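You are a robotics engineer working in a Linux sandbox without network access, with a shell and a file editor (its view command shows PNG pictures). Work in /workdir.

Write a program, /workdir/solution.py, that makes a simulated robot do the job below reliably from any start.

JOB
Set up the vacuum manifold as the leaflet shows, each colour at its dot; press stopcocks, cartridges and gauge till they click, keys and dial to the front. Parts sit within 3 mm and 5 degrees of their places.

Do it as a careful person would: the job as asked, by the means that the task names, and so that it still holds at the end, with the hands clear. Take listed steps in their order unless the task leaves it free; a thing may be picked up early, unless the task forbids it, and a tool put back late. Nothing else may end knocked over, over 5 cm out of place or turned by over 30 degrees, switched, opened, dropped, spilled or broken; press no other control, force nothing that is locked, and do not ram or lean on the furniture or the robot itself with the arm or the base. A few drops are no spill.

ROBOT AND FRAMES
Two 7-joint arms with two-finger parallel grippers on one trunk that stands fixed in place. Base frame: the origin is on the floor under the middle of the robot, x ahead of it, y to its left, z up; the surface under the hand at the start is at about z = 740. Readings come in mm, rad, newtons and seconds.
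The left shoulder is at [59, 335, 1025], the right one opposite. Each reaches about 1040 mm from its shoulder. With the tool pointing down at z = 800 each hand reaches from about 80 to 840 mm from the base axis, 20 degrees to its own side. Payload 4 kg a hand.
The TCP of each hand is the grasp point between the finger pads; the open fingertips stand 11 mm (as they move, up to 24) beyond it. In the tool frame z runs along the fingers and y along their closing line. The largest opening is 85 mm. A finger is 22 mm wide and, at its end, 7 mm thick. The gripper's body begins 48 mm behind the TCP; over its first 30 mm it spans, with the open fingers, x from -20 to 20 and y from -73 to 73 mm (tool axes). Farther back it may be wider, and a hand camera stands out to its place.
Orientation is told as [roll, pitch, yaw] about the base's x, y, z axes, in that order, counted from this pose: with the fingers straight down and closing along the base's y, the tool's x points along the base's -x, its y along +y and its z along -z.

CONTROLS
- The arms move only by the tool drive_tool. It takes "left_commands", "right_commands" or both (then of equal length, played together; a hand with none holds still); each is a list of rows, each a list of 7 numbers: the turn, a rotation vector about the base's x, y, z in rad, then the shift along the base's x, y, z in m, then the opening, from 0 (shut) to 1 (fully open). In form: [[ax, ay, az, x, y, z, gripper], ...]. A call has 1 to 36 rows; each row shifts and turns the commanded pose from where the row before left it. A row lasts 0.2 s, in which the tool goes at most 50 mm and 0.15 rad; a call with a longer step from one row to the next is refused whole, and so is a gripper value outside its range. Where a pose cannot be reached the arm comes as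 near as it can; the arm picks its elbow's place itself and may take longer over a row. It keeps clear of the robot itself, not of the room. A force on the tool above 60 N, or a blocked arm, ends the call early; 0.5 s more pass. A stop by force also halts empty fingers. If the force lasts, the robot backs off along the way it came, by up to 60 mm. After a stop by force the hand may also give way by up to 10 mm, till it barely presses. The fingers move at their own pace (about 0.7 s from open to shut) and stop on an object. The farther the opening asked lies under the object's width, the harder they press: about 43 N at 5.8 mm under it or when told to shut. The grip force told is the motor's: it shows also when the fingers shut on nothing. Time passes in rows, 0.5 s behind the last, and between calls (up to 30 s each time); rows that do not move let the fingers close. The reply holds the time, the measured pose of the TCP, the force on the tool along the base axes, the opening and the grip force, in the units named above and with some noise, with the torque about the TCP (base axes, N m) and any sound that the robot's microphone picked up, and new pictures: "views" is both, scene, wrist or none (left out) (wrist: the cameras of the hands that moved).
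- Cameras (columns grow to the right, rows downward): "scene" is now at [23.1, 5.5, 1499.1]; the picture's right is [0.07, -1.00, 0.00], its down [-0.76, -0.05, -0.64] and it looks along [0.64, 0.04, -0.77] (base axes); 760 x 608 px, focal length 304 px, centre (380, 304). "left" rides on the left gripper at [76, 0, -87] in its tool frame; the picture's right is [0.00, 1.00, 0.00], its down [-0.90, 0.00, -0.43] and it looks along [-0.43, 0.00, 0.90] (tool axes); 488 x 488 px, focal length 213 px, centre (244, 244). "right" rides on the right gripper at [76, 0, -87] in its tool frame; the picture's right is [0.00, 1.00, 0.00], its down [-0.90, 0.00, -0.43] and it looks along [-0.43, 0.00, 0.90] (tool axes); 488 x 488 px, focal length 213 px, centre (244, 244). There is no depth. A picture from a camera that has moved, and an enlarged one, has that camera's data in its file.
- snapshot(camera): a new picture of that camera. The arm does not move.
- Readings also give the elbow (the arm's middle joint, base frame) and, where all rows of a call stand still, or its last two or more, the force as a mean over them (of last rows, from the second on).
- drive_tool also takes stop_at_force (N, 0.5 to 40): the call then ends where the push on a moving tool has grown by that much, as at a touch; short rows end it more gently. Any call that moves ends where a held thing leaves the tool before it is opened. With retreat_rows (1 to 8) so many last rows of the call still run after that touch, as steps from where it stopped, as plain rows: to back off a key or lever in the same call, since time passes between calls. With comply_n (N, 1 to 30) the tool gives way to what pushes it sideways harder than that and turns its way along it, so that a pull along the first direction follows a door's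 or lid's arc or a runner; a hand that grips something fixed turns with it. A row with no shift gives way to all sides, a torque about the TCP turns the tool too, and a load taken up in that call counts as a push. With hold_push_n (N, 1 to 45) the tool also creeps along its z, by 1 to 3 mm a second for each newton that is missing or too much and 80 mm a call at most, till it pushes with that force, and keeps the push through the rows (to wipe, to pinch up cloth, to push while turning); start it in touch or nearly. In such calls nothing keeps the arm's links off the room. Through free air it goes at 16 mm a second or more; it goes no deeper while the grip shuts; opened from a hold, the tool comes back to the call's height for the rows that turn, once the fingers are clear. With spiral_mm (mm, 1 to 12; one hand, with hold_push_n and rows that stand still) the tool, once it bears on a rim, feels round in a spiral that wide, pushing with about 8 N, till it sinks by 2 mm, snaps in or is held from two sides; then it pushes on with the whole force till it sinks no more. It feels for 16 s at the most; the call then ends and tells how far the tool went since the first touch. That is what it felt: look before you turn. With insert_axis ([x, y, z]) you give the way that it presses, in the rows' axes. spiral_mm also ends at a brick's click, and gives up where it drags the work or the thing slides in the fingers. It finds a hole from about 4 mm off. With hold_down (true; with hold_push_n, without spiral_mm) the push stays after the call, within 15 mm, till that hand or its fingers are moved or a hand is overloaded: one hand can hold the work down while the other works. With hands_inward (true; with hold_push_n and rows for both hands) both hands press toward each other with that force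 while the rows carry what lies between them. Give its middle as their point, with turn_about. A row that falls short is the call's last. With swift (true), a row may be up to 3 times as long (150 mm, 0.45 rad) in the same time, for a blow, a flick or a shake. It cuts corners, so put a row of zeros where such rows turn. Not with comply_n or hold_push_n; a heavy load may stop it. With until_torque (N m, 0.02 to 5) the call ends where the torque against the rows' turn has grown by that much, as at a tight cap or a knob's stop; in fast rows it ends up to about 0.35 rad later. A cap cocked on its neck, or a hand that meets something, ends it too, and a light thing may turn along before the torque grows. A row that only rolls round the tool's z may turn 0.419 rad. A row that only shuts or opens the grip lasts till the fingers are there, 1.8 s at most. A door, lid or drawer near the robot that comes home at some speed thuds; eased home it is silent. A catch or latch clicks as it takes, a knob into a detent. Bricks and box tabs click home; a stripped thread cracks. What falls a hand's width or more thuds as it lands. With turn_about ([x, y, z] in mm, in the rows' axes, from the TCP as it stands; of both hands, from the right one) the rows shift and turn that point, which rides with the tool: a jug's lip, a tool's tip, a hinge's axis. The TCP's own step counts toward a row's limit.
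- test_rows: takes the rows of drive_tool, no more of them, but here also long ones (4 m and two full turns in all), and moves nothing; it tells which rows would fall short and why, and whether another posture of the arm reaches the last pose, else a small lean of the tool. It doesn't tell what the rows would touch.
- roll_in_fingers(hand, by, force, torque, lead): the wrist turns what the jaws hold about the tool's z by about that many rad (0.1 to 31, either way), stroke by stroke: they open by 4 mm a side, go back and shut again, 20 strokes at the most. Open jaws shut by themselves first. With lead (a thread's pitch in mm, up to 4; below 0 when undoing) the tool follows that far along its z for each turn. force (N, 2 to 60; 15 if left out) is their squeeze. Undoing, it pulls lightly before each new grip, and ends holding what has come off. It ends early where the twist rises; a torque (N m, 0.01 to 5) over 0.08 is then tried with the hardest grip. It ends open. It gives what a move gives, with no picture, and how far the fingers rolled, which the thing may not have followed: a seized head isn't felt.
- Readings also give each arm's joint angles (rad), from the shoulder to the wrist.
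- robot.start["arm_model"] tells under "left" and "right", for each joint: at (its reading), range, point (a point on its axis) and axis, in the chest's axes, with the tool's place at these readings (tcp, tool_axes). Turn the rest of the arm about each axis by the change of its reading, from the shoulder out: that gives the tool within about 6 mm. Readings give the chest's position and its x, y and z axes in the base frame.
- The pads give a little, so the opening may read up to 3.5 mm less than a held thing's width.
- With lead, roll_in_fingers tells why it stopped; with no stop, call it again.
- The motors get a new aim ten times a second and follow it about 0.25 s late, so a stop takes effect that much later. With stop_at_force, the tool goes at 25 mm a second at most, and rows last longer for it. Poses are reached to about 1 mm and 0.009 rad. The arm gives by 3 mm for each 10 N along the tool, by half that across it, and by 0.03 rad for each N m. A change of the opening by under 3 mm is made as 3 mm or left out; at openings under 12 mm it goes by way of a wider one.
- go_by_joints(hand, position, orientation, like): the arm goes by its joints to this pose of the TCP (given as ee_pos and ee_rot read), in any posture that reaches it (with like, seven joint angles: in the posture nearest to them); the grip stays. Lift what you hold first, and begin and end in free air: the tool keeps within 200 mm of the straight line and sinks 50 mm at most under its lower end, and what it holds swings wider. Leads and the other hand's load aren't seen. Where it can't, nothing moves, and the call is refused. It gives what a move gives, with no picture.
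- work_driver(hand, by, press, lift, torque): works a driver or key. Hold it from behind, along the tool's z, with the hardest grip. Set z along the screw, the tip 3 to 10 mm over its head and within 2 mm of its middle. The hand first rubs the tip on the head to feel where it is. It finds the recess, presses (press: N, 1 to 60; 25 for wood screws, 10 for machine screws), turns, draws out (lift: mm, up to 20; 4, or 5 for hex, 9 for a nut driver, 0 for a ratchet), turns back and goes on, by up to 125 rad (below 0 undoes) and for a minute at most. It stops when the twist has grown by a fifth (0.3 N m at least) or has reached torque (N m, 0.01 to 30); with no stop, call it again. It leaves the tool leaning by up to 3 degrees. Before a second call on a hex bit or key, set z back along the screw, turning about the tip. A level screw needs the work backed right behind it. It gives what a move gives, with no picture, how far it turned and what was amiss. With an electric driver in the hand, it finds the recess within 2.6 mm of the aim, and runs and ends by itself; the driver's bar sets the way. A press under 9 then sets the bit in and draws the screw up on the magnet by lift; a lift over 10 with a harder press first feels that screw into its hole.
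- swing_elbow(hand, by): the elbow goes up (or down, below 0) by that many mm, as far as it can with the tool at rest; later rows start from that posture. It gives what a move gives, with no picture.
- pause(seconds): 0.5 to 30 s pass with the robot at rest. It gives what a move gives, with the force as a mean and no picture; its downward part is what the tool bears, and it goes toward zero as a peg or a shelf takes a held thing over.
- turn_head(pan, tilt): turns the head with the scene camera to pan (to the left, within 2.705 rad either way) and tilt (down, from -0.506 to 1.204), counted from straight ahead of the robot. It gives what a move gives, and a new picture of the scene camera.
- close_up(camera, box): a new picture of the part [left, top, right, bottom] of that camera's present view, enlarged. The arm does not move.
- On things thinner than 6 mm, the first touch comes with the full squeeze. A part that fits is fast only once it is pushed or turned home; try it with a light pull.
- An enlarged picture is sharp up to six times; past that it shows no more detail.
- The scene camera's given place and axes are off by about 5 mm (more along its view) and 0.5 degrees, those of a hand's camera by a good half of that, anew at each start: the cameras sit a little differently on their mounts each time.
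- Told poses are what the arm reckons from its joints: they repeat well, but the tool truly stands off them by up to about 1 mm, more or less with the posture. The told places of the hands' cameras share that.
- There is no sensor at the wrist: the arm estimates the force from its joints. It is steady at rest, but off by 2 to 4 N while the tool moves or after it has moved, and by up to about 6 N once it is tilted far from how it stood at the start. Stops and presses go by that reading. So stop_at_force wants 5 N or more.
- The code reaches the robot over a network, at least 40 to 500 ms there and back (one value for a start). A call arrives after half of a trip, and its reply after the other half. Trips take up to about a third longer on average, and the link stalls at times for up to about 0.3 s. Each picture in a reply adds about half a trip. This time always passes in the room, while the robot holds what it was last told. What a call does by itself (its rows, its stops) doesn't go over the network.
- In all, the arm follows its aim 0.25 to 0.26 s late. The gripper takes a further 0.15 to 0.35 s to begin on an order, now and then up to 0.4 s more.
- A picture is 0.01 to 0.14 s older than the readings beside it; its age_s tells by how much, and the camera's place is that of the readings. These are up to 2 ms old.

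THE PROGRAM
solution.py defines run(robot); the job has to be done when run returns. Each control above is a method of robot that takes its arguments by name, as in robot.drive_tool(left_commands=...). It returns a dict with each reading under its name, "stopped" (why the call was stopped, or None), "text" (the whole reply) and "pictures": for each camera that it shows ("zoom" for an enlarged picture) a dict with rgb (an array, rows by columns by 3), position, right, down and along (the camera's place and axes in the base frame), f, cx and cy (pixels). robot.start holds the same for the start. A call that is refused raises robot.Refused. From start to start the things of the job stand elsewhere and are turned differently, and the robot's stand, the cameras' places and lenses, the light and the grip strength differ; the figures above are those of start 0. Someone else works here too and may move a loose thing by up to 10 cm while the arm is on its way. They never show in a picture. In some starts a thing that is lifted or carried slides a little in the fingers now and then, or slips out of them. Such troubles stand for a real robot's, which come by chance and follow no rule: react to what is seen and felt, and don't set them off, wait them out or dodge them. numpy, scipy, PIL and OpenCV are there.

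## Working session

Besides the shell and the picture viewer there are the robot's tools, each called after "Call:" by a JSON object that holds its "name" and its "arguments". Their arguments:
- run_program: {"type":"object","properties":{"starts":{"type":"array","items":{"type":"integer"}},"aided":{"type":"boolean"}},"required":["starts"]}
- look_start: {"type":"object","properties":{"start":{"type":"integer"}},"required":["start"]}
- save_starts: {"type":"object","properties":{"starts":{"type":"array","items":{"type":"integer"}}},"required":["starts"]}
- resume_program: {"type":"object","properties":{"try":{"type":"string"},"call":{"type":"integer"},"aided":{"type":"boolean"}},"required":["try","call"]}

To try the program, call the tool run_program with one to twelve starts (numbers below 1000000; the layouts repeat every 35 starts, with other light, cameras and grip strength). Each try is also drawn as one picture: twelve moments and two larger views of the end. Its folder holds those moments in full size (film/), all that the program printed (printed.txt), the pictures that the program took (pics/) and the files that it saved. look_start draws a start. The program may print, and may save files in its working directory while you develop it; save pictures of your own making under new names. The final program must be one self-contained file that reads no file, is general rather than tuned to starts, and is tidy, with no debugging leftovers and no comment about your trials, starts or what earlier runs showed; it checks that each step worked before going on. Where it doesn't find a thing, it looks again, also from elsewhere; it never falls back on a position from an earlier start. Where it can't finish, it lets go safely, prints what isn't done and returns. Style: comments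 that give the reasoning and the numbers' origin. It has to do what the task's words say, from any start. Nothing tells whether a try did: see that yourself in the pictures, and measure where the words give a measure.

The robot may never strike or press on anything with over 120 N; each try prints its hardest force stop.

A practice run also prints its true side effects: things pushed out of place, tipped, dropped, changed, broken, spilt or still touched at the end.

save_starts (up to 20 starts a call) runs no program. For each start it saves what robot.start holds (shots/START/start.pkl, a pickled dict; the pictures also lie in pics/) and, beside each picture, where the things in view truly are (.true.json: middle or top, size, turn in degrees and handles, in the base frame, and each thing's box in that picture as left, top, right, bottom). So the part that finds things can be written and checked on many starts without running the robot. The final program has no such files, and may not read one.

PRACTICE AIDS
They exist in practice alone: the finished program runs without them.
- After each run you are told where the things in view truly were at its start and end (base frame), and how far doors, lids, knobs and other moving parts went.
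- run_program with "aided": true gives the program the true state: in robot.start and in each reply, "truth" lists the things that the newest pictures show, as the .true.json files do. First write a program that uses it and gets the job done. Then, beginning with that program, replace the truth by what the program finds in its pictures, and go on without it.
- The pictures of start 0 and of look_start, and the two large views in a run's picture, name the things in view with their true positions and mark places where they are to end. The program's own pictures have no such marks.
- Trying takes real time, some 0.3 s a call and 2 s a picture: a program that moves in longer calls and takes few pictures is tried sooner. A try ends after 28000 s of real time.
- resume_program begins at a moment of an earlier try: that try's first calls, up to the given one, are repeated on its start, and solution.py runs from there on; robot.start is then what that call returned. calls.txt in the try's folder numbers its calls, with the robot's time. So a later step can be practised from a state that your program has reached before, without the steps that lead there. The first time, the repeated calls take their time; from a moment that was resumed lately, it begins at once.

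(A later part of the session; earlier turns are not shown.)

```bash
cd /workdir; cat src/f_room.py; cat dev/debug.py
```

```text
# ---------------------------------------------------------------------- room

# A thing counts as found from this colour score and this share of its edges on. Right matches
# come to about twice as much; wrong ones fail at least one of the two.
SURE_SCORE, SURE_EDGES = 0.2, 0.45


def level(at, slide=6, turn=5):
    """The freedom of something that stands at a known height."""
    return freedom(at, [slide * X, slide * Y], [rad(turn) * Z])


def around(*things, margin=15):
    """Points that frame these things with some room to spare."""
    return np.vstack([thing.middle + (thing.size / 2 + margin) * np.vstack([np.eye(3), -np.eye(3)])
                      for thing in things])


class Room:
    """Knows where everything is, keeps that up to date, and moves the hands through it."""

    def __init__(self, link):
        self.link = link
        self.hands = [Hand(link, side) for side in ('left', 'right')]
        self.camera, self.table = Camera(shift=6, turn=0.5), WORK_AREA
        self.base, self.plate = Thing('base', base_shape()), Thing('plate', plate_shape())
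        self.chamber, self.gauge = Thing('chamber', chamber_shape()), Thing('gauge', gauge_shape())
        self.leaflet = Thing('leaflet', leaflet_shape())
        self.racks = [Thing('rack', rack_shape(length)) for length in SLOTS]
        self.vials, self.stopcocks, self.cartridges = (
            [Thing(kind, shape(colour), colour) for colour in COLOURS] for kind, shape in (
                ('vial', vial_shape), ('stopcock', stopcock_shape), ('cartridge', cartridge_shape)))
        # In the order in which they are looked for: what is found can't be taken for the rest.
        self.things = [self.base, self.plate, self.leaflet, *self.racks, self.gauge,
                       *self.stopcocks, *self.cartridges, self.chamber, *self.vials]

    # ---- the model

    def solids(self, without=()):
        return union(t.placed for t in self.things if t.known and t not in without)

    def stack(self, thing):
        """The thing with all that stands in it."""
        return [thing] + [t for t in self.things if t.found and t.host and t.host.rests_on(thing)]

    def move(self, thing, to):
        change = to @ inv(thing.at)
        for member in self.stack(thing):
            member.at = change @ member.at

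    def whole(self, thing):
        """A stand-in that has the shape of the thing's whole stack."""
        shape = union(t.shape.moved(inv(thing.at) @ t.at) for t in self.stack(thing))
        return thing.copy(shape)

    def holder(self, thing):
        return next((hand for hand in self.hands if hand.load is thing), None)

    def heights(self, hand=None, without=()):
        """What stands on the table; for a hand that includes the other one at rest."""
        solids = self.solids([hand and hand.load, *without])
        if hand:
            other = self.hands[hand is self.hands[0]]
            solids += other.shape.moved(other.rest)
        return Heights(solids, self.leaflet, self.table)

    # ---- moving

    def clear_height(self, hand, heights, tools, *openings):
        """How far the hand with its load has to rise from these poses to pass over everything."""
        points = np.vstack(hand_skin(round(hand.width), *openings))
        if hand.load:
            points = np.vstack([points, carry(hand.hold, hand.load.shape.skin(6))])
        return heights.lift(carry(tools, points), 15) + 15

    def travel(self, hand, goal, opening=None):
        """Goes straight up, across at a clear height and straight down. A load is kept as low as
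        that allows, so that it doesn't fall far if it slips."""
        other = self.hands[hand is self.hands[0]]
        if goal is not hand.rest and not other.resting:
            self.travel(other, other.rest)
        if hand.flipped:
            hand.unwind()
        way = between(hand.shoulder, hand.at, goal)
        opening = hand.opening if opening is None else opening
        lift = self.clear_height(hand, self.heights(hand), way, opening or round(hand.width))
        need = way[:, 2, 3] + lift
        if need.max() > 1150:
            raise Trouble(f'there is no way for the {hand.side} hand')
        if hand.load:
            need = np.maximum(maximum_filter1d(need, 3), min(way[[0, -1], 2, 3]))
            way[:, 2, 3] = np.minimum(np.maximum.accumulate(need), np.maximum.accumulate(need[::-1])[::-1])
        else:
            way[:, 2, 3] = np.maximum(way[:, 2, 3], np.max(need[lift > 0], initial=0))
        # The arm rounds corners off, so it waits a row at each.
        step = 30 if hand.load else 45
        rows = hand.rows([hand.at, way[0], way[0]], step)
        hand.opening = opening
        stopped = hand.cross(rows + hand.rows([*way, way[-1], goal], step), self.table[0, 1])
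        if stopped or norm(origin(hand.at) - origin(goal)) > 10:
            raise Trouble(f'the {hand.side} hand did not get there ({stopped})')

    def park(self):
        for hand in self.hands:
            if not hand.resting:
                self.travel(hand, hand.rest)

    # ---- looking

    def view(self, hand, points=None):
        picture = hand.picture(points)
        return View(picture, hand.camera, hand.shape.moved(hand.at)).balance(self.solids())

    def overview(self):
        """The table as the head sees it, enlarged four times, put together from six tiles."""
        self.park()
        tiles = [[self.link('close_up', camera='scene', box=[u, v, u + 190, v + 152])['pictures']['zoom']
                  for u in (95, 285, 475)] for v in (170, 322)]
        picture = dict(tiles[0][0], rgb=np.vstack([np.hstack([t['rgb'] for t in row]) for row in tiles]))
        blind = union(hand.shape.moved(hand.at) for hand in self.hands)
        view = View(picture, self.camera, blind).balance(self.solids())
        self.table = table_area(view)
        return view

    def viewpoint(self, hand, thing, attitudes):
        """(cost, tool pose) for a good look at a thing: near, in the clear part of the picture,
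        and from about 40 degrees off the vertical, since a vial's band shows only from the side."""
        middle, reach = thing.middle, 140 + 0.4 * thing.size
        spots = np.vstack([grid(middle + height * Z, 150, 50) for height in (60, 100, 140, 180)])
        tools = (pose(spots)[:, None] @ attitudes).reshape(-1, 4, 4)
        eyes = tools @ hand.eye
        sight = middle - origin(eyes)
        right, down, along = (dot(sight, eyes[:, :3, i]) for i in range(3))
        slant = np.arccos(-unit(sight)[:, 2])
        along = np.maximum(along, 1)
        cost = (strain(hand.shoulder, tools) + ((norm(sight) - reach) / 50) ** 2
                + ((slant - rad(38)) / rad(8 if thing.kind == 'vial' else 14)) ** 2
                + (right / along / 0.4) ** 2 + ((down / along + 0.2) / 0.25) ** 2)
        if thing.kind == 'stopcock':        # the key's direction shows best from the front or back
            cost += 10 * (unit(sight) @ thing.at[:3, 0]) ** 2
        heights, skin = self.heights(hand), thing.placed.skin(thing.size / 8)
        others = self.solids([hand.load, *self.stack(thing)])
        load = hand.load.shape.moved(hand.hold) if hand.load else union([])
        best = np.inf, None
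        for i in np.argsort(cost)[:80]:
            if cost[i] >= best[0]:
                break
            if (self.clear_height(hand, heights, tools[i], hand.FULL_WIDTH) <= 0
                    and not heights.crowding(tools[i], (hand.FULL_WIDTH,)) > 1):
                rays = skin - origin(eyes[i])
                screens = others + load.moved(tools[i])
                hidden = screens.cast(origin(eyes[i]), unit(rays))[0] < norm(rays) - 3
                best = min(best, (cost[i] + 8 * hidden.mean(), tools[i]), key=lambda b: b[0])
        return best

    def look_at(self, thing, hand=None, twists=(-60, 0, 60)):
        """Takes a hand to where it sees the thing well; gives that hand."""
        options = []
        for hand in [hand] if hand else self.hands:
            outward = spin(np.arctan2(*(thing.middle - hand.shoulder)[1::-1]))
            attitudes = np.array([outward @ spin(rad(lean), Y) @ spin(rad(180 + twist)) @ DOWN
                                  for lean in (15, 0, -15, -30, -45) for twist in twists])
            options.append((*self.viewpoint(hand, thing, attitudes), hand))
        _, tool, hand = min(options, key=lambda option: option[0] + 2 * option[2].resting)
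        if tool is None:
            raise Trouble(f'there is no view of the {thing.name}')
        self.travel(hand, tool)
        return hand

    def trial(self, view, thing, motions, reach):
        """(share of edges found, pose) of a fit that starts up to `reach` mm off."""
        # A rack's shadow looks much like the rack, so what stands in it is measured with it.
        copy = self.whole(thing) if thing.kind == 'rack' else thing.copy()
        span = int(np.clip(reach * view.scale(thing.middle), 4, 30))
        shares = fit([view], {copy: motions}, self.solids(self.stack(thing) if thing.kind == 'rack' else [thing]), (span, span, max(span // 2, 4), 4, 3))
        return shares[copy], copy.at

    def measure(self, view, thing, motions, reach=3, least=SURE_EDGES):
        """Moves the thing to where it fits the view; tells whether it does."""
        share, at = self.trial(view, thing, motions, reach)
        if share > least:
            self.move(thing, at)
        return share > least

    def spot(self, view, thing, stances, places, step, least=(SURE_SCORE, SURE_EDGES)):
        """Searches by colours, then fits the edges; tells whether the thing was found."""
        before, labels = thing.at, view.unexplained(self.solids(self.stack(thing)))
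        score, at = search(view, labels, self.whole(thing), stances, places, step)
        if score < least[0]:
            return False
        self.move(thing, at)
        found, thing.found = thing.found, True
        if self.measure(view, thing, level(at), 2 + thing.size / 30, least[1]):
            return True
        self.move(thing, before)
        thing.found = found
        return False

    def track(self, view, thing, radius):
        """Looks for a thing within this distance of where it was: by its edges alone, which
        also works where it shows only in part, and unless that fits well, by its colours too."""
        share, at = self.trial(view, thing, level(thing.at), min(radius, 3 + thing.size / 60))
        if share < 0.8 and self.spot(view, thing, [attitude(thing.at)], grid(origin(thing.at), radius, 2),
                                     2, least=(0.1, max(share, SURE_EDGES))):
            return True
        if share > SURE_EDGES:
            self.move(thing, at)
        return share > SURE_EDGES

    def find_key(self, view, stopcock, at, within):
        """This pose of a stopcock, turned by up to `within` to where its key shows. The body fits
        whichever way the small key points, so the key is fitted alone, from starts 8 degrees apart."""
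        others = view.within(self.solids([stopcock]) + stopcock.shape[:-2].moved(at), 0, view.size)
        span = int(np.clip(1.3 * view.scale(origin(at)), 3, 30))
        best = SURE_EDGES, 0
        for start in np.arange(-within, within + 0.01, rad(8)):
            key = Thing('key', stopcock.shape[-2:], at=at @ spin(start))
            share = fit([view], {key: freedom(key.at, 0.4 * np.eye(3), [rad(4) * key.at[:3, 2]])},
                        others, (span, 3))[key]
            turn = heading(inv(at) @ key.at)
            best = max(best, (share - 0.15 * min(abs(turn) / rad(6), 1), turn))    # ties stay put
        return at @ spin(best[1])

    def review(self, view):
        """Marks as lost whatever this view shows to be gone from its place."""
        for thing in self.things:
            if thing.found and not thing.host and not self.holder(thing) and view.shows(thing):
                labels = view.unexplained(self.solids(self.stack(thing)))
                score, _ = matches(view, labels, self.whole(thing), [attitude(thing.at)],
                                   grid(origin(thing.at), 6, 1.5))[0]
                thing.found = score > -0.2

    def find(self, view, thing, least=(SURE_SCORE, SURE_EDGES)):
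        """Looks all over the table for a thing that stands on it."""
        step = 3 if thing.small else 6
        places = grid(np.append(self.table.mean(0), TABLE_Z), 800, step)
        stances = spin(np.zeros(1) if thing.kind in ROUND else circle(60))
        if thing is self.leaflet:       # it only has to be kept clear of, so its colours will do
            places, stances, least = places + 200 * X, spin(rad(np.arange(-120, -59, 3))), (least[0], -1)
        places = places[(in_area(places, self.table) | (thing is self.leaflet))
                        & view.inside(view.pixel(places))]
        if thing is not self.leaflet and self.leaflet.found:
            places = places[self.heights().lift(places[:, None], 2) < 1]
        return len(places) > 0 and self.spot(view, thing, stances, places, step, least)

    def resting_places(self, centre, radius, step, without=()):
        """Spots on the table and on what stands on it, short of the leaflet."""
        heights, places = self.heights(without=without), grid(centre, radius, step)
        places[:, 2] = heights.ground(places)
        return places[(heights.lift(places[:, None], 2) < 1) & (places[:, 2] < TABLE_Z + 110)
                      & in_area(places, self.table)]

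    def find_fallen(self, view, thing):
        """Looks for a part that may lie or stand any way round, and on anything."""
        places = self.resting_places(thing.middle, 700, 5)
        places = places[view.inside(view.pixel(places))]
        if not len(places):
            return
        thing.host = None
        stances = np.vstack([thing.stances(tilt_, 5) for tilt_ in rad([0, 90, 180] if thing.small else [0])])
        score, at = search(view, view.unexplained(self.solids()), thing, stances, places, 5)
        if score < SURE_SCORE:
            return
        # It is measured from close by; right fits have 0.7 of their edges, wrong ones up to 0.6.
        mark = Thing('mark', rod(thing.size / 2, both(7), 'any'), at=pose(carry(at, thing.height / 2 * Z)))
        best = SURE_EDGES
        for twists in ((-60, 0, 60), (-100, 100)):
            if best < 0.7:
                close = self.view(self.look_at(mark, twists=twists), around(mark, margin=30))
                for share, at in self.guesses(close, thing, origin(mark.at)):
                    if share > best:
                        best, thing.at, thing.found = share, at, True

    def guesses(self, view, thing, spot):
        """Yields (share of edges found, pose) for a part near this spot, one for each tilt."""
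        others, places = self.solids([thing]), self.resting_places(spot, 30, 3, [thing])
        labels, heights = view.unexplained(others), self.heights(without=[thing])
        part = Thing(thing.kind, thing.shape, thing.colour)
        for tilt_ in rad([0, 60, 90, 120, 180] if thing.small else [0]):
            score, part.at = search(view, labels, part, part.stances(tilt_, 3), places, 3)
            if score < SURE_SCORE:
                continue
            for spans in ((24, 18, 14), (14, 10, 6), (6, 4, 3)):
                if part.kind == 'stopcock' and spans[0] < 10:
                    part.at = self.find_key(view, thing, part.at, np.pi)
                loose = freedom(part.at, 4 * np.eye(3), rad(10) * np.eye(3), about=part.middle)
                share = fit([view], {part: loose}, others, spans)[part]
            upright = tilt(part.at) < rad(8)
            if upright:
                part.at = pose(carry(part.at, 10 * Z) - 10 * Z) @ spin(heading(part.at))
            # One view tells the distance to 3 mm or so. The part is moved along the line of sight
            # till it touches what is under it; what is beside it doesn't count.
            skin, sight = part.placed.skin(2), part.middle - origin(view.at)
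            under = heights.ground(skin + 4.5 * np.array([X, -X, Y, -Y])[:, None]).min(0)
            gap = min((skin[:, 2] - under).min() + part.depths(upright), key=abs)
            yield share, pose(-gap * (abs(gap) < 8) * sight / sight[2]) @ part.at

    def find_rack(self, view, rack, parts):
        """Finds a rack as it is stocked, and which part is in which slot. It takes three of
        them to make sure of a rack."""
        def slot(x, part):
            return pose((x, 0, RACK_TOP - ENTRY[part.kind]))

        holes = SLOTS[round(rack.size)]
        if not rack.found:
            # The long rack is told from the short one, and end from end, by its gauge.
            bare = rack.copy(rack.shape + union(t.shape.moved(slot(holes[-1], t))
                                                for t in parts if t is self.gauge))
            if not self.find(view, bare, least=(SURE_SCORE, 0)):
                return
            rack.at = bare.at
        labels = view.unexplained(self.solids([rack, *parts]))
        for part in parts:
            part.host = rack
        best = [[matches(view, labels, part, [attitude(rack.at)],
                         grid(origin(rack.at @ slot(x, part)), 15, 1.5), 1)[0] for x in holes]
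                for part in parts]
        scores = np.array([[score for score, _ in row] for row in best])
        pairs = [(i, k) for i, k in zip(*linear_sum_assignment(-scores)) if scores[i, k] > SURE_SCORE]
        if len(pairs) < 3:
            return
        offsets = [origin(best[i][k][1]) - origin(rack.at @ slot(holes[k], parts[i])) for i, k in pairs]
        rack.found = True
        self.move(rack, pose(np.median(offsets, 0)) @ rack.at)
        for i, k in pairs:
            parts[i].home = Seat(rack, slot(holes[k], parts[i]), turns=24)
            parts[i].at, parts[i].found = parts[i].home.at, True
        self.measure(view, rack, level(rack.at), reach=5)

    def take_stock(self, view):
        """Looks in this view for all that is not known."""
        stock = dict(zip(self.racks, ([self.gauge, *self.stopcocks], self.cartridges)))
        for thing in self.things:
            if any(part.home is None for part in stock.get(thing, ())):
                self.find_rack(view, thing, stock[thing])
            elif not thing.found:
                if thing.kind not in PUSH_FITS and not (thing.seen and thing.small):
                    self.find(view, thing)
                if thing.seen and not thing.found and thing.kind in ENTRY:
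                    self.find_fallen(view, thing)

    def missing(self, wanted=None):
        return [thing for thing in wanted or self.things if not thing.found]

    def survey(self, wanted=None):
        """Looks for all that is not known: with the head, then from the hands till the wanted
        things are found. Gives the head's view."""
        overview = self.overview()
        self.review(overview)
        self.take_stock(overview)
        last = [thing.middle[:2] for thing in self.missing(wanted) if thing.seen]
        sweep = self.table[0] + [(250, 1000), (520, 1000), (520, 690), (250, 690), (250, 380), (520, 380)]
        for x, y in (*last, *sweep):
            if self.missing(wanted):
                # Aiming 40 mm over the table keeps the fingers above anything that is not yet known.
                area = Thing('area', rod(130, (0, 1), 'any'), at=pose((x, y, TABLE_Z + 40)))
                with carrying_on():
                    self.take_stock(self.view(self.look_at(area)))
        if self.missing(wanted):
            raise Trouble('not found: ' + ', '.join(thing.name for thing in self.missing(wanted)))
        return overview

    def calibrate(self):
        """Works out how the three cameras sit. Seen with a hand turned three ways, the base
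        seems to wander by that camera's offset; the fit stops that. Tells whether it worked."""
        views = [self.survey([self.base, self.leaflet])]
        for hand, twist in itertools.product(self.hands, (-75, 0, 75)):
            self.look_at(self.base, hand, [twist])
            views.append(self.view(hand, self.base.placed.corners().reshape(-1, 3)))
        self.park()
        base, rest, leads = self.base.copy(), self.solids([self.base]), []
        for view in views:
            _, base.at = search(view, view.unexplained(rest), base, [attitude(self.base.at)],
                                grid(origin(self.base.at), 30, 2), 2)
            adrift = freedom(base.at, 4 * np.eye(3), rad(0.7) * np.eye(3))
            if fit([view], {base: adrift}, rest, (14, 10, 6, 4))[base] > SURE_EDGES:
                leads.append(edges(view, base, rest, 3))
        base.at, cameras = self.base.at, [self.camera] + [hand.camera for hand in self.hands]
        # What the head saw before it was calibrated is up to 20 mm off.
        for thing in self.things:
            thing.found, thing.at, thing.host, thing.home = False, np.eye(4), None, None
        # The base's edges lie close side by side, so each view keeps to those that it has matched
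        # by itself till the cameras nearly agree.
        return len(leads) >= len(views) - 1 and fit(
            views, {base: level(base.at)}, rest, (60, 6, 4, 3), cameras, leads)[base] > SURE_EDGES


# ---- development hooks
import pickle, time, os, traceback
np.set_printoptions(precision=2, suppress=True, linewidth=220)
_log = open('log.txt', 'w', buffering=1)
_n = [0]
def L(*a): print(*a, file=_log)
_print = print
def print(*a, **k):
    _print(*a, **k)
    if 'file' not in k: _print('>>>', *a, file=_log)
_call = Link.__call__
_truth = []
def _true(t):
    if not _truth: return ''
    things = _truth[0].get('things', _truth[0]) if isinstance(_truth[0], dict) else _truth[0]
    for u in things:
        w = u['name'].split()
        if w[-1] == t.kind and (t.colour is None or w[0] == t.colour):
            e = t.middle - u['centre']
            return f"| err {e.round(1)} yaw {0 if t.kind in ROUND else np.degrees(wrapped(heading(t.at) - rad(u['yaw']))):.0f} tilt {np.degrees(tilt(t.at)):.0f}/{u['tilt']}"
    return ''
def _logged(self, control, **k):
    _n[0] += 1
    r = _call(self, control, **k)
    side = k.get('hand') or ('left' if 'left_commands' in k else 'right' if 'right_commands' in k else None)
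    if side:
        rows = np.array(k.get(side + '_commands', [[0] * 7]))
        extra = [l for l in r['text'].split('\n') if l and not l.startswith(('left', 'right', 'chest', 'head', 'clock'))]
        L(_n[0], f"t{r['clock']:.0f}", side[0], control[:5], len(rows), (rows[:, 3:6].sum(0) * 1000).round(1), 'at', (np.array(r[side + '_ee_pos']) + (_room[0].hands[side == 'right'].bias if _room else 0)).round(1).tolist(), 'F', r[side + '_contact_force'], 'w', r[side + '_grip_width'], r[side + '_grip_force'], *( ['q', r[side + '_joint angles']] if len(rows) > 12 else []), *(['ELBOW', r['right_elbow'][1]] if r['right_elbow'][1] < -380 else []), *extra)
    else: L(_n[0], control, k)
    if 'truth' in r and r.get('pictures'): _truth[:] = [r['truth']]
    return r
Link.__call__ = _logged
_fit = fit
os.makedirs('ov', exist_ok=True)
_k = [0]
def fit(views, loose, others, spans, cameras=(), leads=()):
    before = {t: t.at for t in loose}
    q = _fit(views, loose, others, spans, cameras, leads)
    for t in loose:
        L('   fit', t.name, f'q{q[t]:.2f}', 'd', (origin(t.at) - origin(before[t])).round(1), np.degrees(rotvec(t.at @ inv(before[t]))).round(1), 'at', origin(t.at).round(1), np.degrees(heading(t.at)).round(1), _true(t))
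    for c in cameras: L('   mount', origin(c.mount), np.degrees(rotvec(c.mount)))
    if len(views) == 1:
        v = views[0]
        if not hasattr(v, 'canvas'): v.canvas = np.clip(v.rgb[..., ::-1], 0, 255).astype(np.uint8).copy(); v.number = _n[0]
        for t in loose:
            P = carry(t.at, edges(v, t, others, 3).points)
            for p in v.pixel(P): cv2.circle(v.canvas, tuple(np.round(p).astype(int).tolist()), 1, (255, 0, 255) if q[t] > SURE_EDGES else (0, 0, 255), -1)
        cv2.imwrite(f'ov/{v.number:03d}.jpg', v.canvas)
    return q
_vinit, _balance, _rinit = View.__init__, View.balance, Room.__init__
_room = []
def _ri(self, link): _rinit(self, link); _room.append(self)
def _vi(self, picture, camera, blind): _vinit(self, picture, camera, blind); self.picture = picture
def _bal(self, scene):
    _balance(self, scene)
    self.canvas = np.clip(self.rgb[..., ::-1], 0, 255).astype(np.uint8).copy(); self.number = _n[0]
    cv2.imwrite(f'ov/{self.number:03d}.jpg', self.canvas)
    room = _room[0]
    pickle.dump(dict(picture=dict(self.picture, rgb=cv2.imencode('.jpg', self.picture['rgb'], [cv2.IMWRITE_JPEG_QUALITY, 97, cv2.IMWRITE_JPEG_SAMPLING_FACTOR, cv2.IMWRITE_JPEG_SAMPLING_FACTOR_444])[1]), mount=self.camera.mount, gain=self.camera.gain, blind=self.blind.fields(),
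                     things=[(t.at if t.found else None, room.things.index(t.host) if t.host else None) for t in room.things], tools=[h.at for h in room.hands], table=room.table), open(f'ov/{self.number:03d}.pkl', 'wb'))
    return self
View.__init__, View.balance, Room.__init__ = _vi, _bal, _ri
_search = search
def search(view, labels, thing, stances, places, step):
    s, at = _search(view, labels, thing, stances, places, step)
    L('   search', thing.name, len(places), f'{s:.2f}', origin(at).round(1))
    return s, at
def _wrap(cls, name):
    f = getattr(cls, name)
    def g(self, *a, **k):
        L(f'== {name}', *[x.name if isinstance(x, Thing) else x.side for x in a if isinstance(x, (Thing, Hand))], f'cpu{time.process_time():.0f}')
        r = f(self, *a, **k)
        if name == 'check': L('   check', round(r[0], 2))
        if name == 'plan' and np.isfinite(r[0].cost): L('   plan', r[0].hand.side, f'cost {r[0].cost:.1f} width {r[0].grip.widths} spot {r[0].grip.spot} lean {np.degrees(tilt(r[0].grasp @ DOWN)):.0f}', 'direct' if r[1] is a[1] else f'relay {origin(r[1].at).round()} tilt {np.degrees(tilt(r[1].at)):.0f}')
        return r
    setattr(cls, name, g)
for _c, _names in ((Job, 'install pick plan shove approach feel enter push_home check'), (Hand, 'press wiggle'), (Room, 'survey calibrate find_fallen')):
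    for _name in _names.split(): _wrap(_c, _name)
_on_rim = Job.on_rim
def _rim(self, hand, seat, aside=0):
    t = _on_rim(self, hand, seat, aside); L('   rim', origin(t).round(1)); return t
Job.on_rim = _rim
_run = run
def run(robot):
    try: _run(robot)
    except Exception: print(traceback.format_exc())
```

```bash
cd /workdir; cat src/d_plan.py; cat src/b_models.py
```

```text
# ------------------------------------------------------------------ planning

DOWN = spin(np.pi, Y)                       # the tool with its fingers down, closing along y
UPPER_ARM, FOREARM, WRIST_TO_TCP = 421, 314, 310        # from the robot's arm model
LENS = (76.3, 0, -86.7)                     # the hand's camera in the tool's frame


def wrist_of(tools):
    return origin(tools) - WRIST_TO_TCP * tools[..., :3, 2]


def posture(shoulder, tools):
    """For an arm with its elbow up: the wrist as seen from the shoulder, and the last three
    joints' roll (0 with the hand bent downward), bend and twist (0 with the camera outward)."""
    wrist = wrist_of(tools) - shoulder
    stretch, way = norm(wrist)[..., None], unit(wrist)
    cosine = np.clip((FOREARM ** 2 + stretch ** 2 - UPPER_ARM ** 2) / (2 * FOREARM * stretch), -1, 1)
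    forearm = way * cosine - unit(Z - way * way[..., 2:]) * np.sqrt(1 - cosine ** 2)
    x, y, z = (dot(forearm, tools[..., :3, i]) for i in range(3))
    aside, fingers = unit(np.cross(Z, way)), tools[..., :3, 2]
    roll = np.arctan2(dot(fingers, aside), dot(fingers, np.cross(aside, forearm)))
    return wrist, roll, np.arccos(np.clip(z, -1, 1)), np.arctan2(y, x)


def strain(shoulder, tools):
    """A cost that is 0 in easy postures and infinite past the limits of fine control: an arm
    all but straight, a wrist over the shoulder, near the trunk or about to flip over, a joint at
    its end."""
    wrist, roll, bend, twist = posture(shoulder, tools)
    excess = np.maximum(0, [(value - easy) / (limit - easy) for value, easy, limit in (
        (norm(wrist), 640, 715), (norm(wrist[..., :2]), 400, 320), (wrist[..., 0], 280, 180),
        (abs(roll), 1.1, 1.5), (bend, 0.7, 0.45), (bend, 1.6, 1.9), (abs(twist), rad(90), rad(145)),
        (tilt(tools @ DOWN), 0, rad(61)))])
    return np.where(excess.max(0) > 1, np.inf, 2 * (excess ** 2).sum(0))


def between(shoulder, start, end):
    """Poses on a way that swings the wrist round the shoulder, and that turns the last joint
    the way it can go, which need not be the shorter one."""
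    ends = np.array([start, end])
    wrist, _, _, twist = posture(shoulder, ends)
    bearing = np.arctan2(wrist[:, 1], wrist[:, 0])
    local = spin(-bearing) @ attitude(ends)
    lean = unit(np.cross(-Z, local[:, :3, 2])) * tilt(local @ DOWN)[:, None]
    yaw = heading(pose(turn=-lean) @ local)
    values = np.c_[bearing, norm(wrist[:, :2]), origin(ends)[:, 2], twist + wrapped(yaw - twist), lean]
    count = 2 + int(max(norm(origin(end) - origin(start)) / 35, abs(np.diff(values[:, 3]))[0] / 0.1,
                        norm(rotvec(inv(start) @ end)) / 0.1))
    bearing, radius, height, yaw, *lean = np.linspace(*values, count).T
    turns = spin(bearing) @ pose(turn=np.transpose(lean)) @ spin(yaw) @ spin(np.pi, X)
    spots = (shoulder + radius[:, None] * spin(bearing)[:, :3, 0] + WRIST_TO_TCP * turns[:, :3, 2])
    return pose(np.c_[spots[:, :2], height]) @ turns


def pinches(width, bearings, leans, depth):
    """Tool poses that pinch the z axis, with the fingertips' lowest corner at height 0.
    A leaning pad is set so that the axis enters it within `depth` of that height."""
    side = np.where(leans < 0, -1.0, 1.0)[:, None]
    aside = np.minimum(11 * np.cos(leans), depth / np.maximum(np.tan(abs(leans)), 1e-6))[:, None]
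    corner = -11 * side * X + finger_reach(width) * Z
    tools = pose(side * aside * X) @ spin(leans, Y) @ DOWN @ pose(-corner)
    return (spin(bearings)[:, None] @ tools).reshape(-1, 4, 4)


ACROSS, ALONG, ANY_WAY = rad([0, 180]), rad([90, 270]), circle(24)
LEANS = rad(np.arange(-52.5, 53, 7.5))
# `spot` is where the fingertips end, in the part's frame: as deep as leaves them clear of its
# seat. `widths` are the opening when holding and when coming or going. In a grip that is not
# `firm` the part swings when it is pushed.
Grip = namedtuple('Grip', 'spot widths bearings cost leans depth firm', defaults=(0, LEANS, 2, True))
GRIPS = {
    'vial': [Grip((0, 0, 28), (18, 26), ANY_WAY), Grip((0, 0, 38), (18, 26), ANY_WAY, 1)],
    'chamber': [Grip((x, 0, 45), (58, 66), ACROSS, abs(x) / 15) for x in (0, -20, 20, -40, 40)],
    'plate': [Grip((x, 0, 6.8), (58, 66), ACROSS, abs(x) / 15) for x in (0, -20, 20, -40, 40)] + [
        Grip((STATION['blue'], 0, 18.8), (13, 21), ANY_WAY, 4)],
    # The key is too narrow to bear a pad. The fingers go beside it, and open only so far as
    # the next station leaves room; else they take the collar above it.
    'stopcock': [Grip((0, 0, 12), (13.6, 18.5), ALONG),
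                 Grip((0, 0, 25.8), (13.6, 21), ANY_WAY, 1, depth=0.5, firm=False)],
    'gauge': [Grip((0, 0, 32), (16, 24), ACROSS), Grip((0, 0, 33), (44, 52), ALONG, 2)],
    # From a lean of 30 degrees on, the pads pass under the flange and hold the barrel along
    # 20 mm; else they meet the flange alone.
    'cartridge': [Grip((0, 0, 15), (15, 27), ANY_WAY, 0, LEANS[abs(LEANS) > rad(29)], 5.5),
                  Grip((0, 0, 22), (15, 27), ANY_WAY, 0.5, LEANS[abs(LEANS) > rad(44)], 5.5),
                  Grip((0, 0, 45), (20.8, 28), ANY_WAY, firm=False)]}
# Tool poses in a part's frame, with the grip and the cost of each.
Options = namedtuple('Options', 'tools grips costs')


def spread(grips):
    """All the tool poses that these grips allow."""
    groups = [pose(g.spot) @ pinches(g.widths[0], g.bearings, g.leans, g.depth) for g in grips]
    grips = [grip for grip, group in zip(grips, groups) for _ in group]
    return Options(np.concatenate(groups), grips, np.array([grip.cost for grip in grips], float))


def poor_sight(kind, tools):
    """A cost on grasps in which the camera doesn't see the part's foot, or a stopcock's key."""
    _, behind, above = unit(carry(tools, [LENS])[:, 0]).T
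    # The gauge's case hides its foot up to 35 degrees off its axis; the collar hides the key from
    # as far behind it on.
    need = {'gauge': 38, 'plate': 0, 'chamber': 0}.get(kind, 25)
    return (np.clip((rad(need) - np.arccos(above)) / rad(12), 0, 1.5)
            + np.clip((np.arcsin(behind) - rad(33)) / rad(3), 0, 4) * (kind == 'stopcock'))


@lru_cache
def upright_grasps(kind):
    tools, grips, costs = spread(GRIPS[kind])
    return Options(tools, grips, costs + poor_sight(kind, tools))


def for_pushing(options):
    """The options with a cost on weak grips that outweighs a stopover."""
    return options._replace(costs=options.costs + [11 * (not grip.firm) for grip in options.grips])


def pokes(thing):
    """Ways to press on a part's top: flat with shut fingers, or else with the edge of the
    fingertips, held 6 mm apart so that they bear on the rim and not in the bore."""
    top = (0, 0, thing.height)
    return spread([Grip(top, (0, 0), ANY_WAY, 0, rad([0]), 1),
                   Grip(top, (6, 6), ANY_WAY, 2, rad([-30, -15, 15, 30]), 0)])


def level_frame(kind, at):
    """A fallen part's frame turned so that x runs to its top and y is level; for the gauge, as
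    level as a pair of its sides can be."""
    roll = np.arctan2(-at[2, 1], -at[2, 0])
    return spin(np.round(roll / rad(90)) * rad(90) if kind == 'gauge' else roll) @ spin(rad(-90), Y)


def lying_grips(length, radius, corners, middles, widths):
    """Grips in a level frame; the fingertips end 2 mm over what the part lies on, or else 3.5.
    A hand can't lean by more than 60 degrees, so one that is to stand a part up slants by about
    45 and holds it with a corner of the pads. Upright fingers can only move it to a better place:
    by its sides or, next to a wall, by its two ends."""
    slants = rad([-52.5, -45, -37.5, 37.5, 45, 52.5])
    ways = ([(x, 0, widths, ACROSS, slants, i / 2) for i, x in enumerate(corners)]
            + [(x, 0, own or widths, ACROSS, rad([0]), i) for i, (x, own) in enumerate(middles)]
            + [(length / 2, y, (length, length + 8), ALONG, rad([0]), 2 + abs(y) / 7) for y in (0, -7, 7)])
    return [Grip((x, y, gap - radius), widths, bearings, cost + gap - 2, leans, 0.01, False)
            for x, y, widths, bearings, leans, cost in ways for gap in (2, 3.5)]


BY_TIP = (-4.5, (5.8, 14))
LYING = {'vial': lying_grips(52, 9, (40, 46), ((26, None), (5, None), (47, None)), (18, 26)),
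         'stopcock': lying_grips(31.9, 6.8, (28.5, 30, 31.5), ((17, None), (37, None), BY_TIP), (13.6, 21)),
         'cartridge': lying_grips(62, 9, (36, 26), ((30, None), (8, None), (62, (20.8, 28))), (15, 27)),
         'gauge': lying_grips(65.6, 8, (43.6,), ((43.6, None),), (44, 52)),
         'gauge on its rim': lying_grips(65.6, 12, (43.6,), ((43.6, None),), (16, 24))}


def grasps(thing, at):
    """The ways to take a part that stands or lies at this pose."""
    if tilt(at) < rad(30) or not thing.small:
        return upright_grasps(thing.kind)
    frame = level_frame(thing.kind, at)
    on_rim = thing.kind == 'gauge' and abs(frame[1, 1]) > 0.5
    tools, grips, costs = spread(LYING['gauge on its rim' if on_rim else thing.kind])
    tools = frame @ tools
    if thing.kind == 'stopcock':        # the fingers have to come down past the key
        key = (thing.shape[-2:].skin(2) - np.arange(0, 30, 2)[:, None, None] * at[2, :3]).reshape(-1, 3)
        for i, (tool, grip) in enumerate(zip(tools, grips)):
            if union(map(fingers_shape, grip.widths)).moved(tool).distance(key).min() < 0.8:
                costs[i] = np.inf
    return Options(tools, grips, costs + poor_sight(thing.kind, tools))


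@lru_cache
def hand_skin(*widths):
    """Points on the fingers and on the rest of the hand, at all these openings."""
    return (np.vstack([fingers_shape(width).skin(4) for width in widths]),
            wrist_shape(max(widths)).skin(13))


class Heights:
    """Maps of how high things stand, each grown sideways by a margin. A hand that is above them
    can also come and go straight down and up."""

    MARGINS = (2, 4, 8, 15, 25)
    CORNER, SIZE = np.array([100, -700]), np.array([1100, 1600])

    def __init__(self, shape, leaflet, table):
        # Till the leaflet has been seen, the hands keep to the near half of the table.
        fence = leaflet.at if leaflet.seen else pose((*table.mean(0), TABLE_Z), rad(-90) * Z)
        self.to_leaflet, self.side = inv(fence), table[0, 1]
        self.maps = {m: np.full(self.SIZE[::-1], TABLE_Z, np.float32) for m in self.MARGINS}
        # A solid whose top slopes is drawn in terraces: each reaches out to the next corners down.
        terraces = []
        for corners in shape.corners():
            tops = np.unique(corners[:, 2].round())[::-1]
            for top, below in zip(tops, tops[1:] if len(tops) > 1 else tops):
                terraces.append((min(top + 0.5, corners[:, 2].max()), corners[corners[:, 2] > below - 0.6]))
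        for top, corners in sorted(terraces, key=lambda terrace: terrace[0]):
            hull = cv2.convexHull(np.rint((corners[:, :2] - self.CORNER) * 16).astype(np.int32))
            for margin, heights in self.maps.items():
                cv2.fillConvexPoly(heights, hull, top, shift=4)
                cv2.polylines(heights, [hull], True, top, 2 * margin - 1, shift=4)

    def ground(self, points, margin=2):
        cell = np.clip(np.rint(points[..., :2] - self.CORNER), 0, self.SIZE - 1).astype(int)
        return self.maps[margin][cell[..., 1], cell[..., 0]]

    def lift(self, points, margin):
        """How far these points have to rise to be above everything."""
        # The leaflet's slope is carried on sideways, 80 mm farther back, to fence off the wall
        # and what stands along it.
        x, y, _ = np.moveaxis(carry(self.to_leaflet, points), -1, 0)
        slope = TABLE_Z + (y + margin + 5 - 80 * (abs(x) > 216 + margin)) / np.tan(LEAFLET_LEAN)
        return (np.maximum(self.ground(points, margin), slope) - points[..., 2]).max(-1)

    def crowding(self, tool, widths):
        """A cost for how close the hand comes to other things while it shuts or opens."""
        fingers, wrist = (carry(tool, skin) for skin in hand_skin(*widths))
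        if wrist[:, 1].min() < self.side:       # a second wall stands just past the table's right edge
            return np.inf
        for near, far, cost in zip(self.MARGINS, self.MARGINS[1:], (np.inf, 3, 1.2, 0.4)):
            if self.lift(fingers, near) > -1.2 or self.lift(wrist, far) > -5:
                return cost
        return 0


Plan = namedtuple('Plan', 'cost hand grasp grip goal')


def best_plan(hand, heights, start, goals, options, penalty=0):
    """The cheapest grasp and goal to take a part from `start` (None if it is in the hand).
    Crowding is slow to work out, so it is added in the order of the other costs."""
    tools, grips, costs = options
    total = costs + strain(hand.shoulder, goals[:, None] @ tools) + np.reshape(penalty, (-1, 1))
    if start is not None:
        total += strain(hand.shoulder, start @ tools)
    best, known = Plan(np.inf, hand, None, None, None), {}
    for g, t in zip(*np.unravel_index(np.argsort(total, axis=None), total.shape)):
        cost = total[g, t]
        if cost >= best.cost:
            break
        for at in (start, goals[g]):
            if at is not None and cost < best.cost:
                tool = at @ tools[t]
                key = (tool.round(2) + 0.0).tobytes(), grips[t].widths
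                if key not in known:
                    known[key] = heights.crowding(tool, grips[t].widths)
                cost += known[key]
        if cost < best.cost:
            best = Plan(cost, hand, tools[t], grips[t], g)
    return best

# -------------------------------------------------------------------- things
# All sizes were measured on the parts. Each part has its origin under its middle (or at its
# tip), z up, and its front (dots, key, dial) toward -y.

TABLE_Z = 740
COLOURS = ('red', 'yellow', 'green', 'blue', 'black')     # the leaflet's order, from the left
STATION = {colour: -88.2 + 34 * i for i, colour in enumerate(COLOURS)}
GAUGE_STATION = 90
RACK_TOP = 15.5
# The racks by their lengths: the holes for stopcocks and gauge, and those for cartridges.
SLOTS = {273: [*(-100.2 + 42 * np.arange(5)), 111.8], 242: -84.0 + 42 * np.arange(5)}
# How far a part goes into its seat: the height at which a miss stops it.
ENTRY = {'vial': 18, 'chamber': 7, 'plate': 5, 'stopcock': 7, 'gauge': 8.5, 'cartridge': 7}
PUSH_FITS = {'stopcock': 1.2, 'gauge': 1.2, 'cartridge': 3.3}   # how proud each stands till it clicks
ROUND = ('vial', 'cartridge')
LEAFLET_LEAN = rad(25)


def base_shape():
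    shapes = [box(both(135), both(55), (0, 14), 'slate'),
              box(both(107.5), both(23.5), (14, 21), 'black'),
              box((-104.3, 66), both(15), (21, 39), 'white'),
              box((135, 155), (16, 24), (3, 11), 'any')]
    for colour, x in STATION.items():
        shapes += [disc(9.2, 39, 'hole', x), disc(7.9, 14.3, 'white', x, -42),
                   disc(6, 14.4, colour, x, -42)]
    return union(shapes)


def chamber_shape():
    # The rim shows about three times as strongly as a wall, so it counts as two more panes.
    return union(wall for zs in ((0, 70), (69.8, 70), (69.8, 70)) for side in (1, -1) for wall in (
        box(both(113), (24 * side, 29 * side), zs, 'glass'),
        box((108 * side, 113 * side), both(24), zs, 'glass')))


def plate_shape():
    shapes = [box(both(113), both(29), (5, 17), 'white'), box(both(107), both(23), (0, 5), 'any'),
              rod(8.6, (17, 28), 'brass', GAUGE_STATION), disc(6, 28, 'any', GAUGE_STATION)]
    for colour, x in STATION.items():
        shapes += [rod(6.5, (17, 26), colour, x), disc(4.5, 26, 'any', x),
                   disc(4.8, 17.2, colour, x, -20.6)]
    return union(shapes)


def vial_shape(colour):
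    # The thick round glass scatters what is behind it, so it looks frosted.
    return union([rod(9, (0, 27.9), 'frost'), rod(9.1, (27.9, 45.7), colour), rod(9, (45.7, 52), 'frost')])


def stopcock_shape(colour):
    return union([rod(2.9, (0, 7), 'any'), rod(6.8, (7, 23), 'white'),
                  rod(6.8, (23, 31.9), colour), disc(4.5, 31.9, 'any'),
                  box(both(2), (-16.7, -9.9), (9.3, 24.8), colour),
                  box(both(2), (-9.9, -6), (13.2, 19.8), 'any')])


def cartridge_shape(colour):
    return union([rod(2.9, (0, 7), 'any'), rod(7.5, (7, 22), 'white'), rod(7.5, (22, 36), 'frost'),
                  rod(7.8, (36, 52), colour), rod(7.5, (52, 59), 'frost'),
                  rod(10.5, (59, 62), colour), disc(6, 62, 'frost')])


def gauge_shape():
    facing_front = pose((0, 0, 43.6), (np.pi / 2, 0, 0))
    case = rod(22, both(8), 'black') + disc(20, 8, 'white')
    return union([rod(4.8, (0, 8.5), 'any'), rod(8.2, (8.5, 16.5), 'brass'),
                  rod(3.7, (16.5, 22), 'any'), case.moved(facing_front)])


def rack_shape(length):
    return union([box(both(length / 2), both(24.6), (0, RACK_TOP), 'grey')]
                 + [disc(3.8, RACK_TOP, 'hole', x) for x in SLOTS[length][:5]])


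def leaflet_shape():
    # An A3 board that leans back; only its white margin is of one colour.
    margin = [box(both(211), (0, 3), (0, 10), 'white')] + [
        box((202 * side, 211 * side), (0, 3), (10, 120), 'white') for side in (1, -1)]
    print_ = box(both(202), (0, 3), (10, 120), 'any') + box(both(211), (0, 3), (120, 298), 'any')
    return union(margin + [print_]).moved(spin(-LEAFLET_LEAN, X))


def finger_reach(width):
    """How far the fingertips stand beyond the TCP: they swing on 57.5 mm links."""
    return np.sqrt(57.5 ** 2 - (width / 2 - 5.5) ** 2) - 33


def fingers_shape(width):
    tip, gap = finger_reach(width), width / 2
    return union(part for side in (1, -1) for part in (
        box(both(11), (side * gap, side * (gap + 7.5)), (tip - 38, tip), 'hand'),
        box(both(7), (side * (gap + 7.5), side * (gap + 14)), (tip - 45, tip - 6.5), 'hand')))


def wrist_shape(width):
    """The hand behind the fingers: knuckles, links, body, plug, camera, wrist."""
    tip, gap = finger_reach(width), width / 2
    knuckles = [box(both(19.5), (side * gap, side * (gap + 34)), (-60, tip - 40), 'hand')
                for side in (1, -1)]
    return union(knuckles + [
        box(both(20), both(73), (-90, tip - 62), 'hand'), rod(38, (-130, -78), 'hand'),
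        box((-56, -30), both(22), (-128, -79), 'hand'), box((62, 102), both(17), (-122, -92), 'hand'),
        box((0, 100), both(46), (-190, -130), 'hand'), rod(47, (-350, -130), 'hand')])


class Thing:
    """Something in the room. While it is not `found`, `at` is where it was last."""

    def __init__(self, kind, shape, colour=None, at=None):
        self.kind, self.shape, self.colour = kind, shape, colour
        self.name = f'{colour} {kind}' if colour else kind
        self.found, self.at = at is not None, np.eye(4) if at is None else at
        self.host = None        # what it stands in, if it is not loose
        self.home = None        # the rack's slot that it came from

    def copy(self, shape=None):
        """A stand-in to try poses with."""
        other = Thing(self.kind, shape or self.shape, self.colour, self.at)
        other.host = self.host
        return other

    @property
    def known(self):
        return self.found and (self.host is None or self.host.known)

    @property
    def seen(self):
        """Whether it has been found before."""
        return self.at[2, 3] > 0

    @property
    def small(self):
        return self.size < 100

    @property
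    def fallen(self):
        return tilt(self.at) > rad(30)

    @property
    def placed(self):
        return self.shape.moved(self.at)

    @property
    def middle(self):
        corners = self.shape.corners().reshape(-1, 3)
        return carry(self.at, (corners.min(0) + corners.max(0)) / 2)

    @property
    def size(self):
        return np.ptp(self.shape.corners().reshape(-1, 3), axis=0).max()

    @property
    def height(self):
        return self.shape.corners()[..., 2].max()

    @property
    def root(self):
        return self.host.root if self.host else self

    def stances(self, tilt_, step):
        """Ways to come to rest at this tilt, turned so that its ends are 2 `step` mm apart from one
        to the next. The middle is over the origin, and the lowest point level with it or sunk."""
        headings = circle(int(np.pi / 2 * self.size / step))
        rolls = circle(1 if self.kind in ROUND or tilt_ % np.pi == 0 else 4)
        poses = (spin(headings)[:, None] @ spin(tilt_, Y) @ spin(rolls)).reshape(-1, 4, 4)
        corners = carry(poses, self.shape.corners().reshape(-1, 3))
        poses = pose(-np.c_[(corners.min(1) + corners.max(1))[:, :2] / 2, corners[..., 2].min(1)]) @ poses
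        return np.vstack([raised(poses, -depth) for depth in self.depths(tilt_ == 0)])

    def depths(self, upright):
        """How far it may be sunk into what it rests on: a tip stands only in a hole."""
        if not upright or not self.small:
            return [0]
        return [ENTRY[self.kind]] + [0] * (self.kind not in PUSH_FITS)

    def rests_on(self, other):
        return self is other or (self.host is not None and self.host.rests_on(other))


class Seat:
    """A place for a part: a pose in a host's frame, or on the table if there is no host.
    `turns` is the number of equally good ways round."""

    def __init__(self, host, local, turns=1, clicks=False):
        self.host, self.local, self.turns, self.clicks = host, local, turns, clicks

    @property
    def at(self):
        return self.host.at @ self.local if self.host else self.local

    @property
    def frame(self):
        """What the seat is measured by: its host, unless that is small or of glass."""
        return self.host.host if self.host and self.host.kind in ('chamber', 'stopcock') else self.host

    @property
    def poses(self):
        return self.at @ spin(circle(self.turns))

    def nearest(self, at):
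        """The way round that is closest to this pose."""
        return min(self.poses, key=lambda goal: norm(rotvec(inv(goal) @ at)))
```

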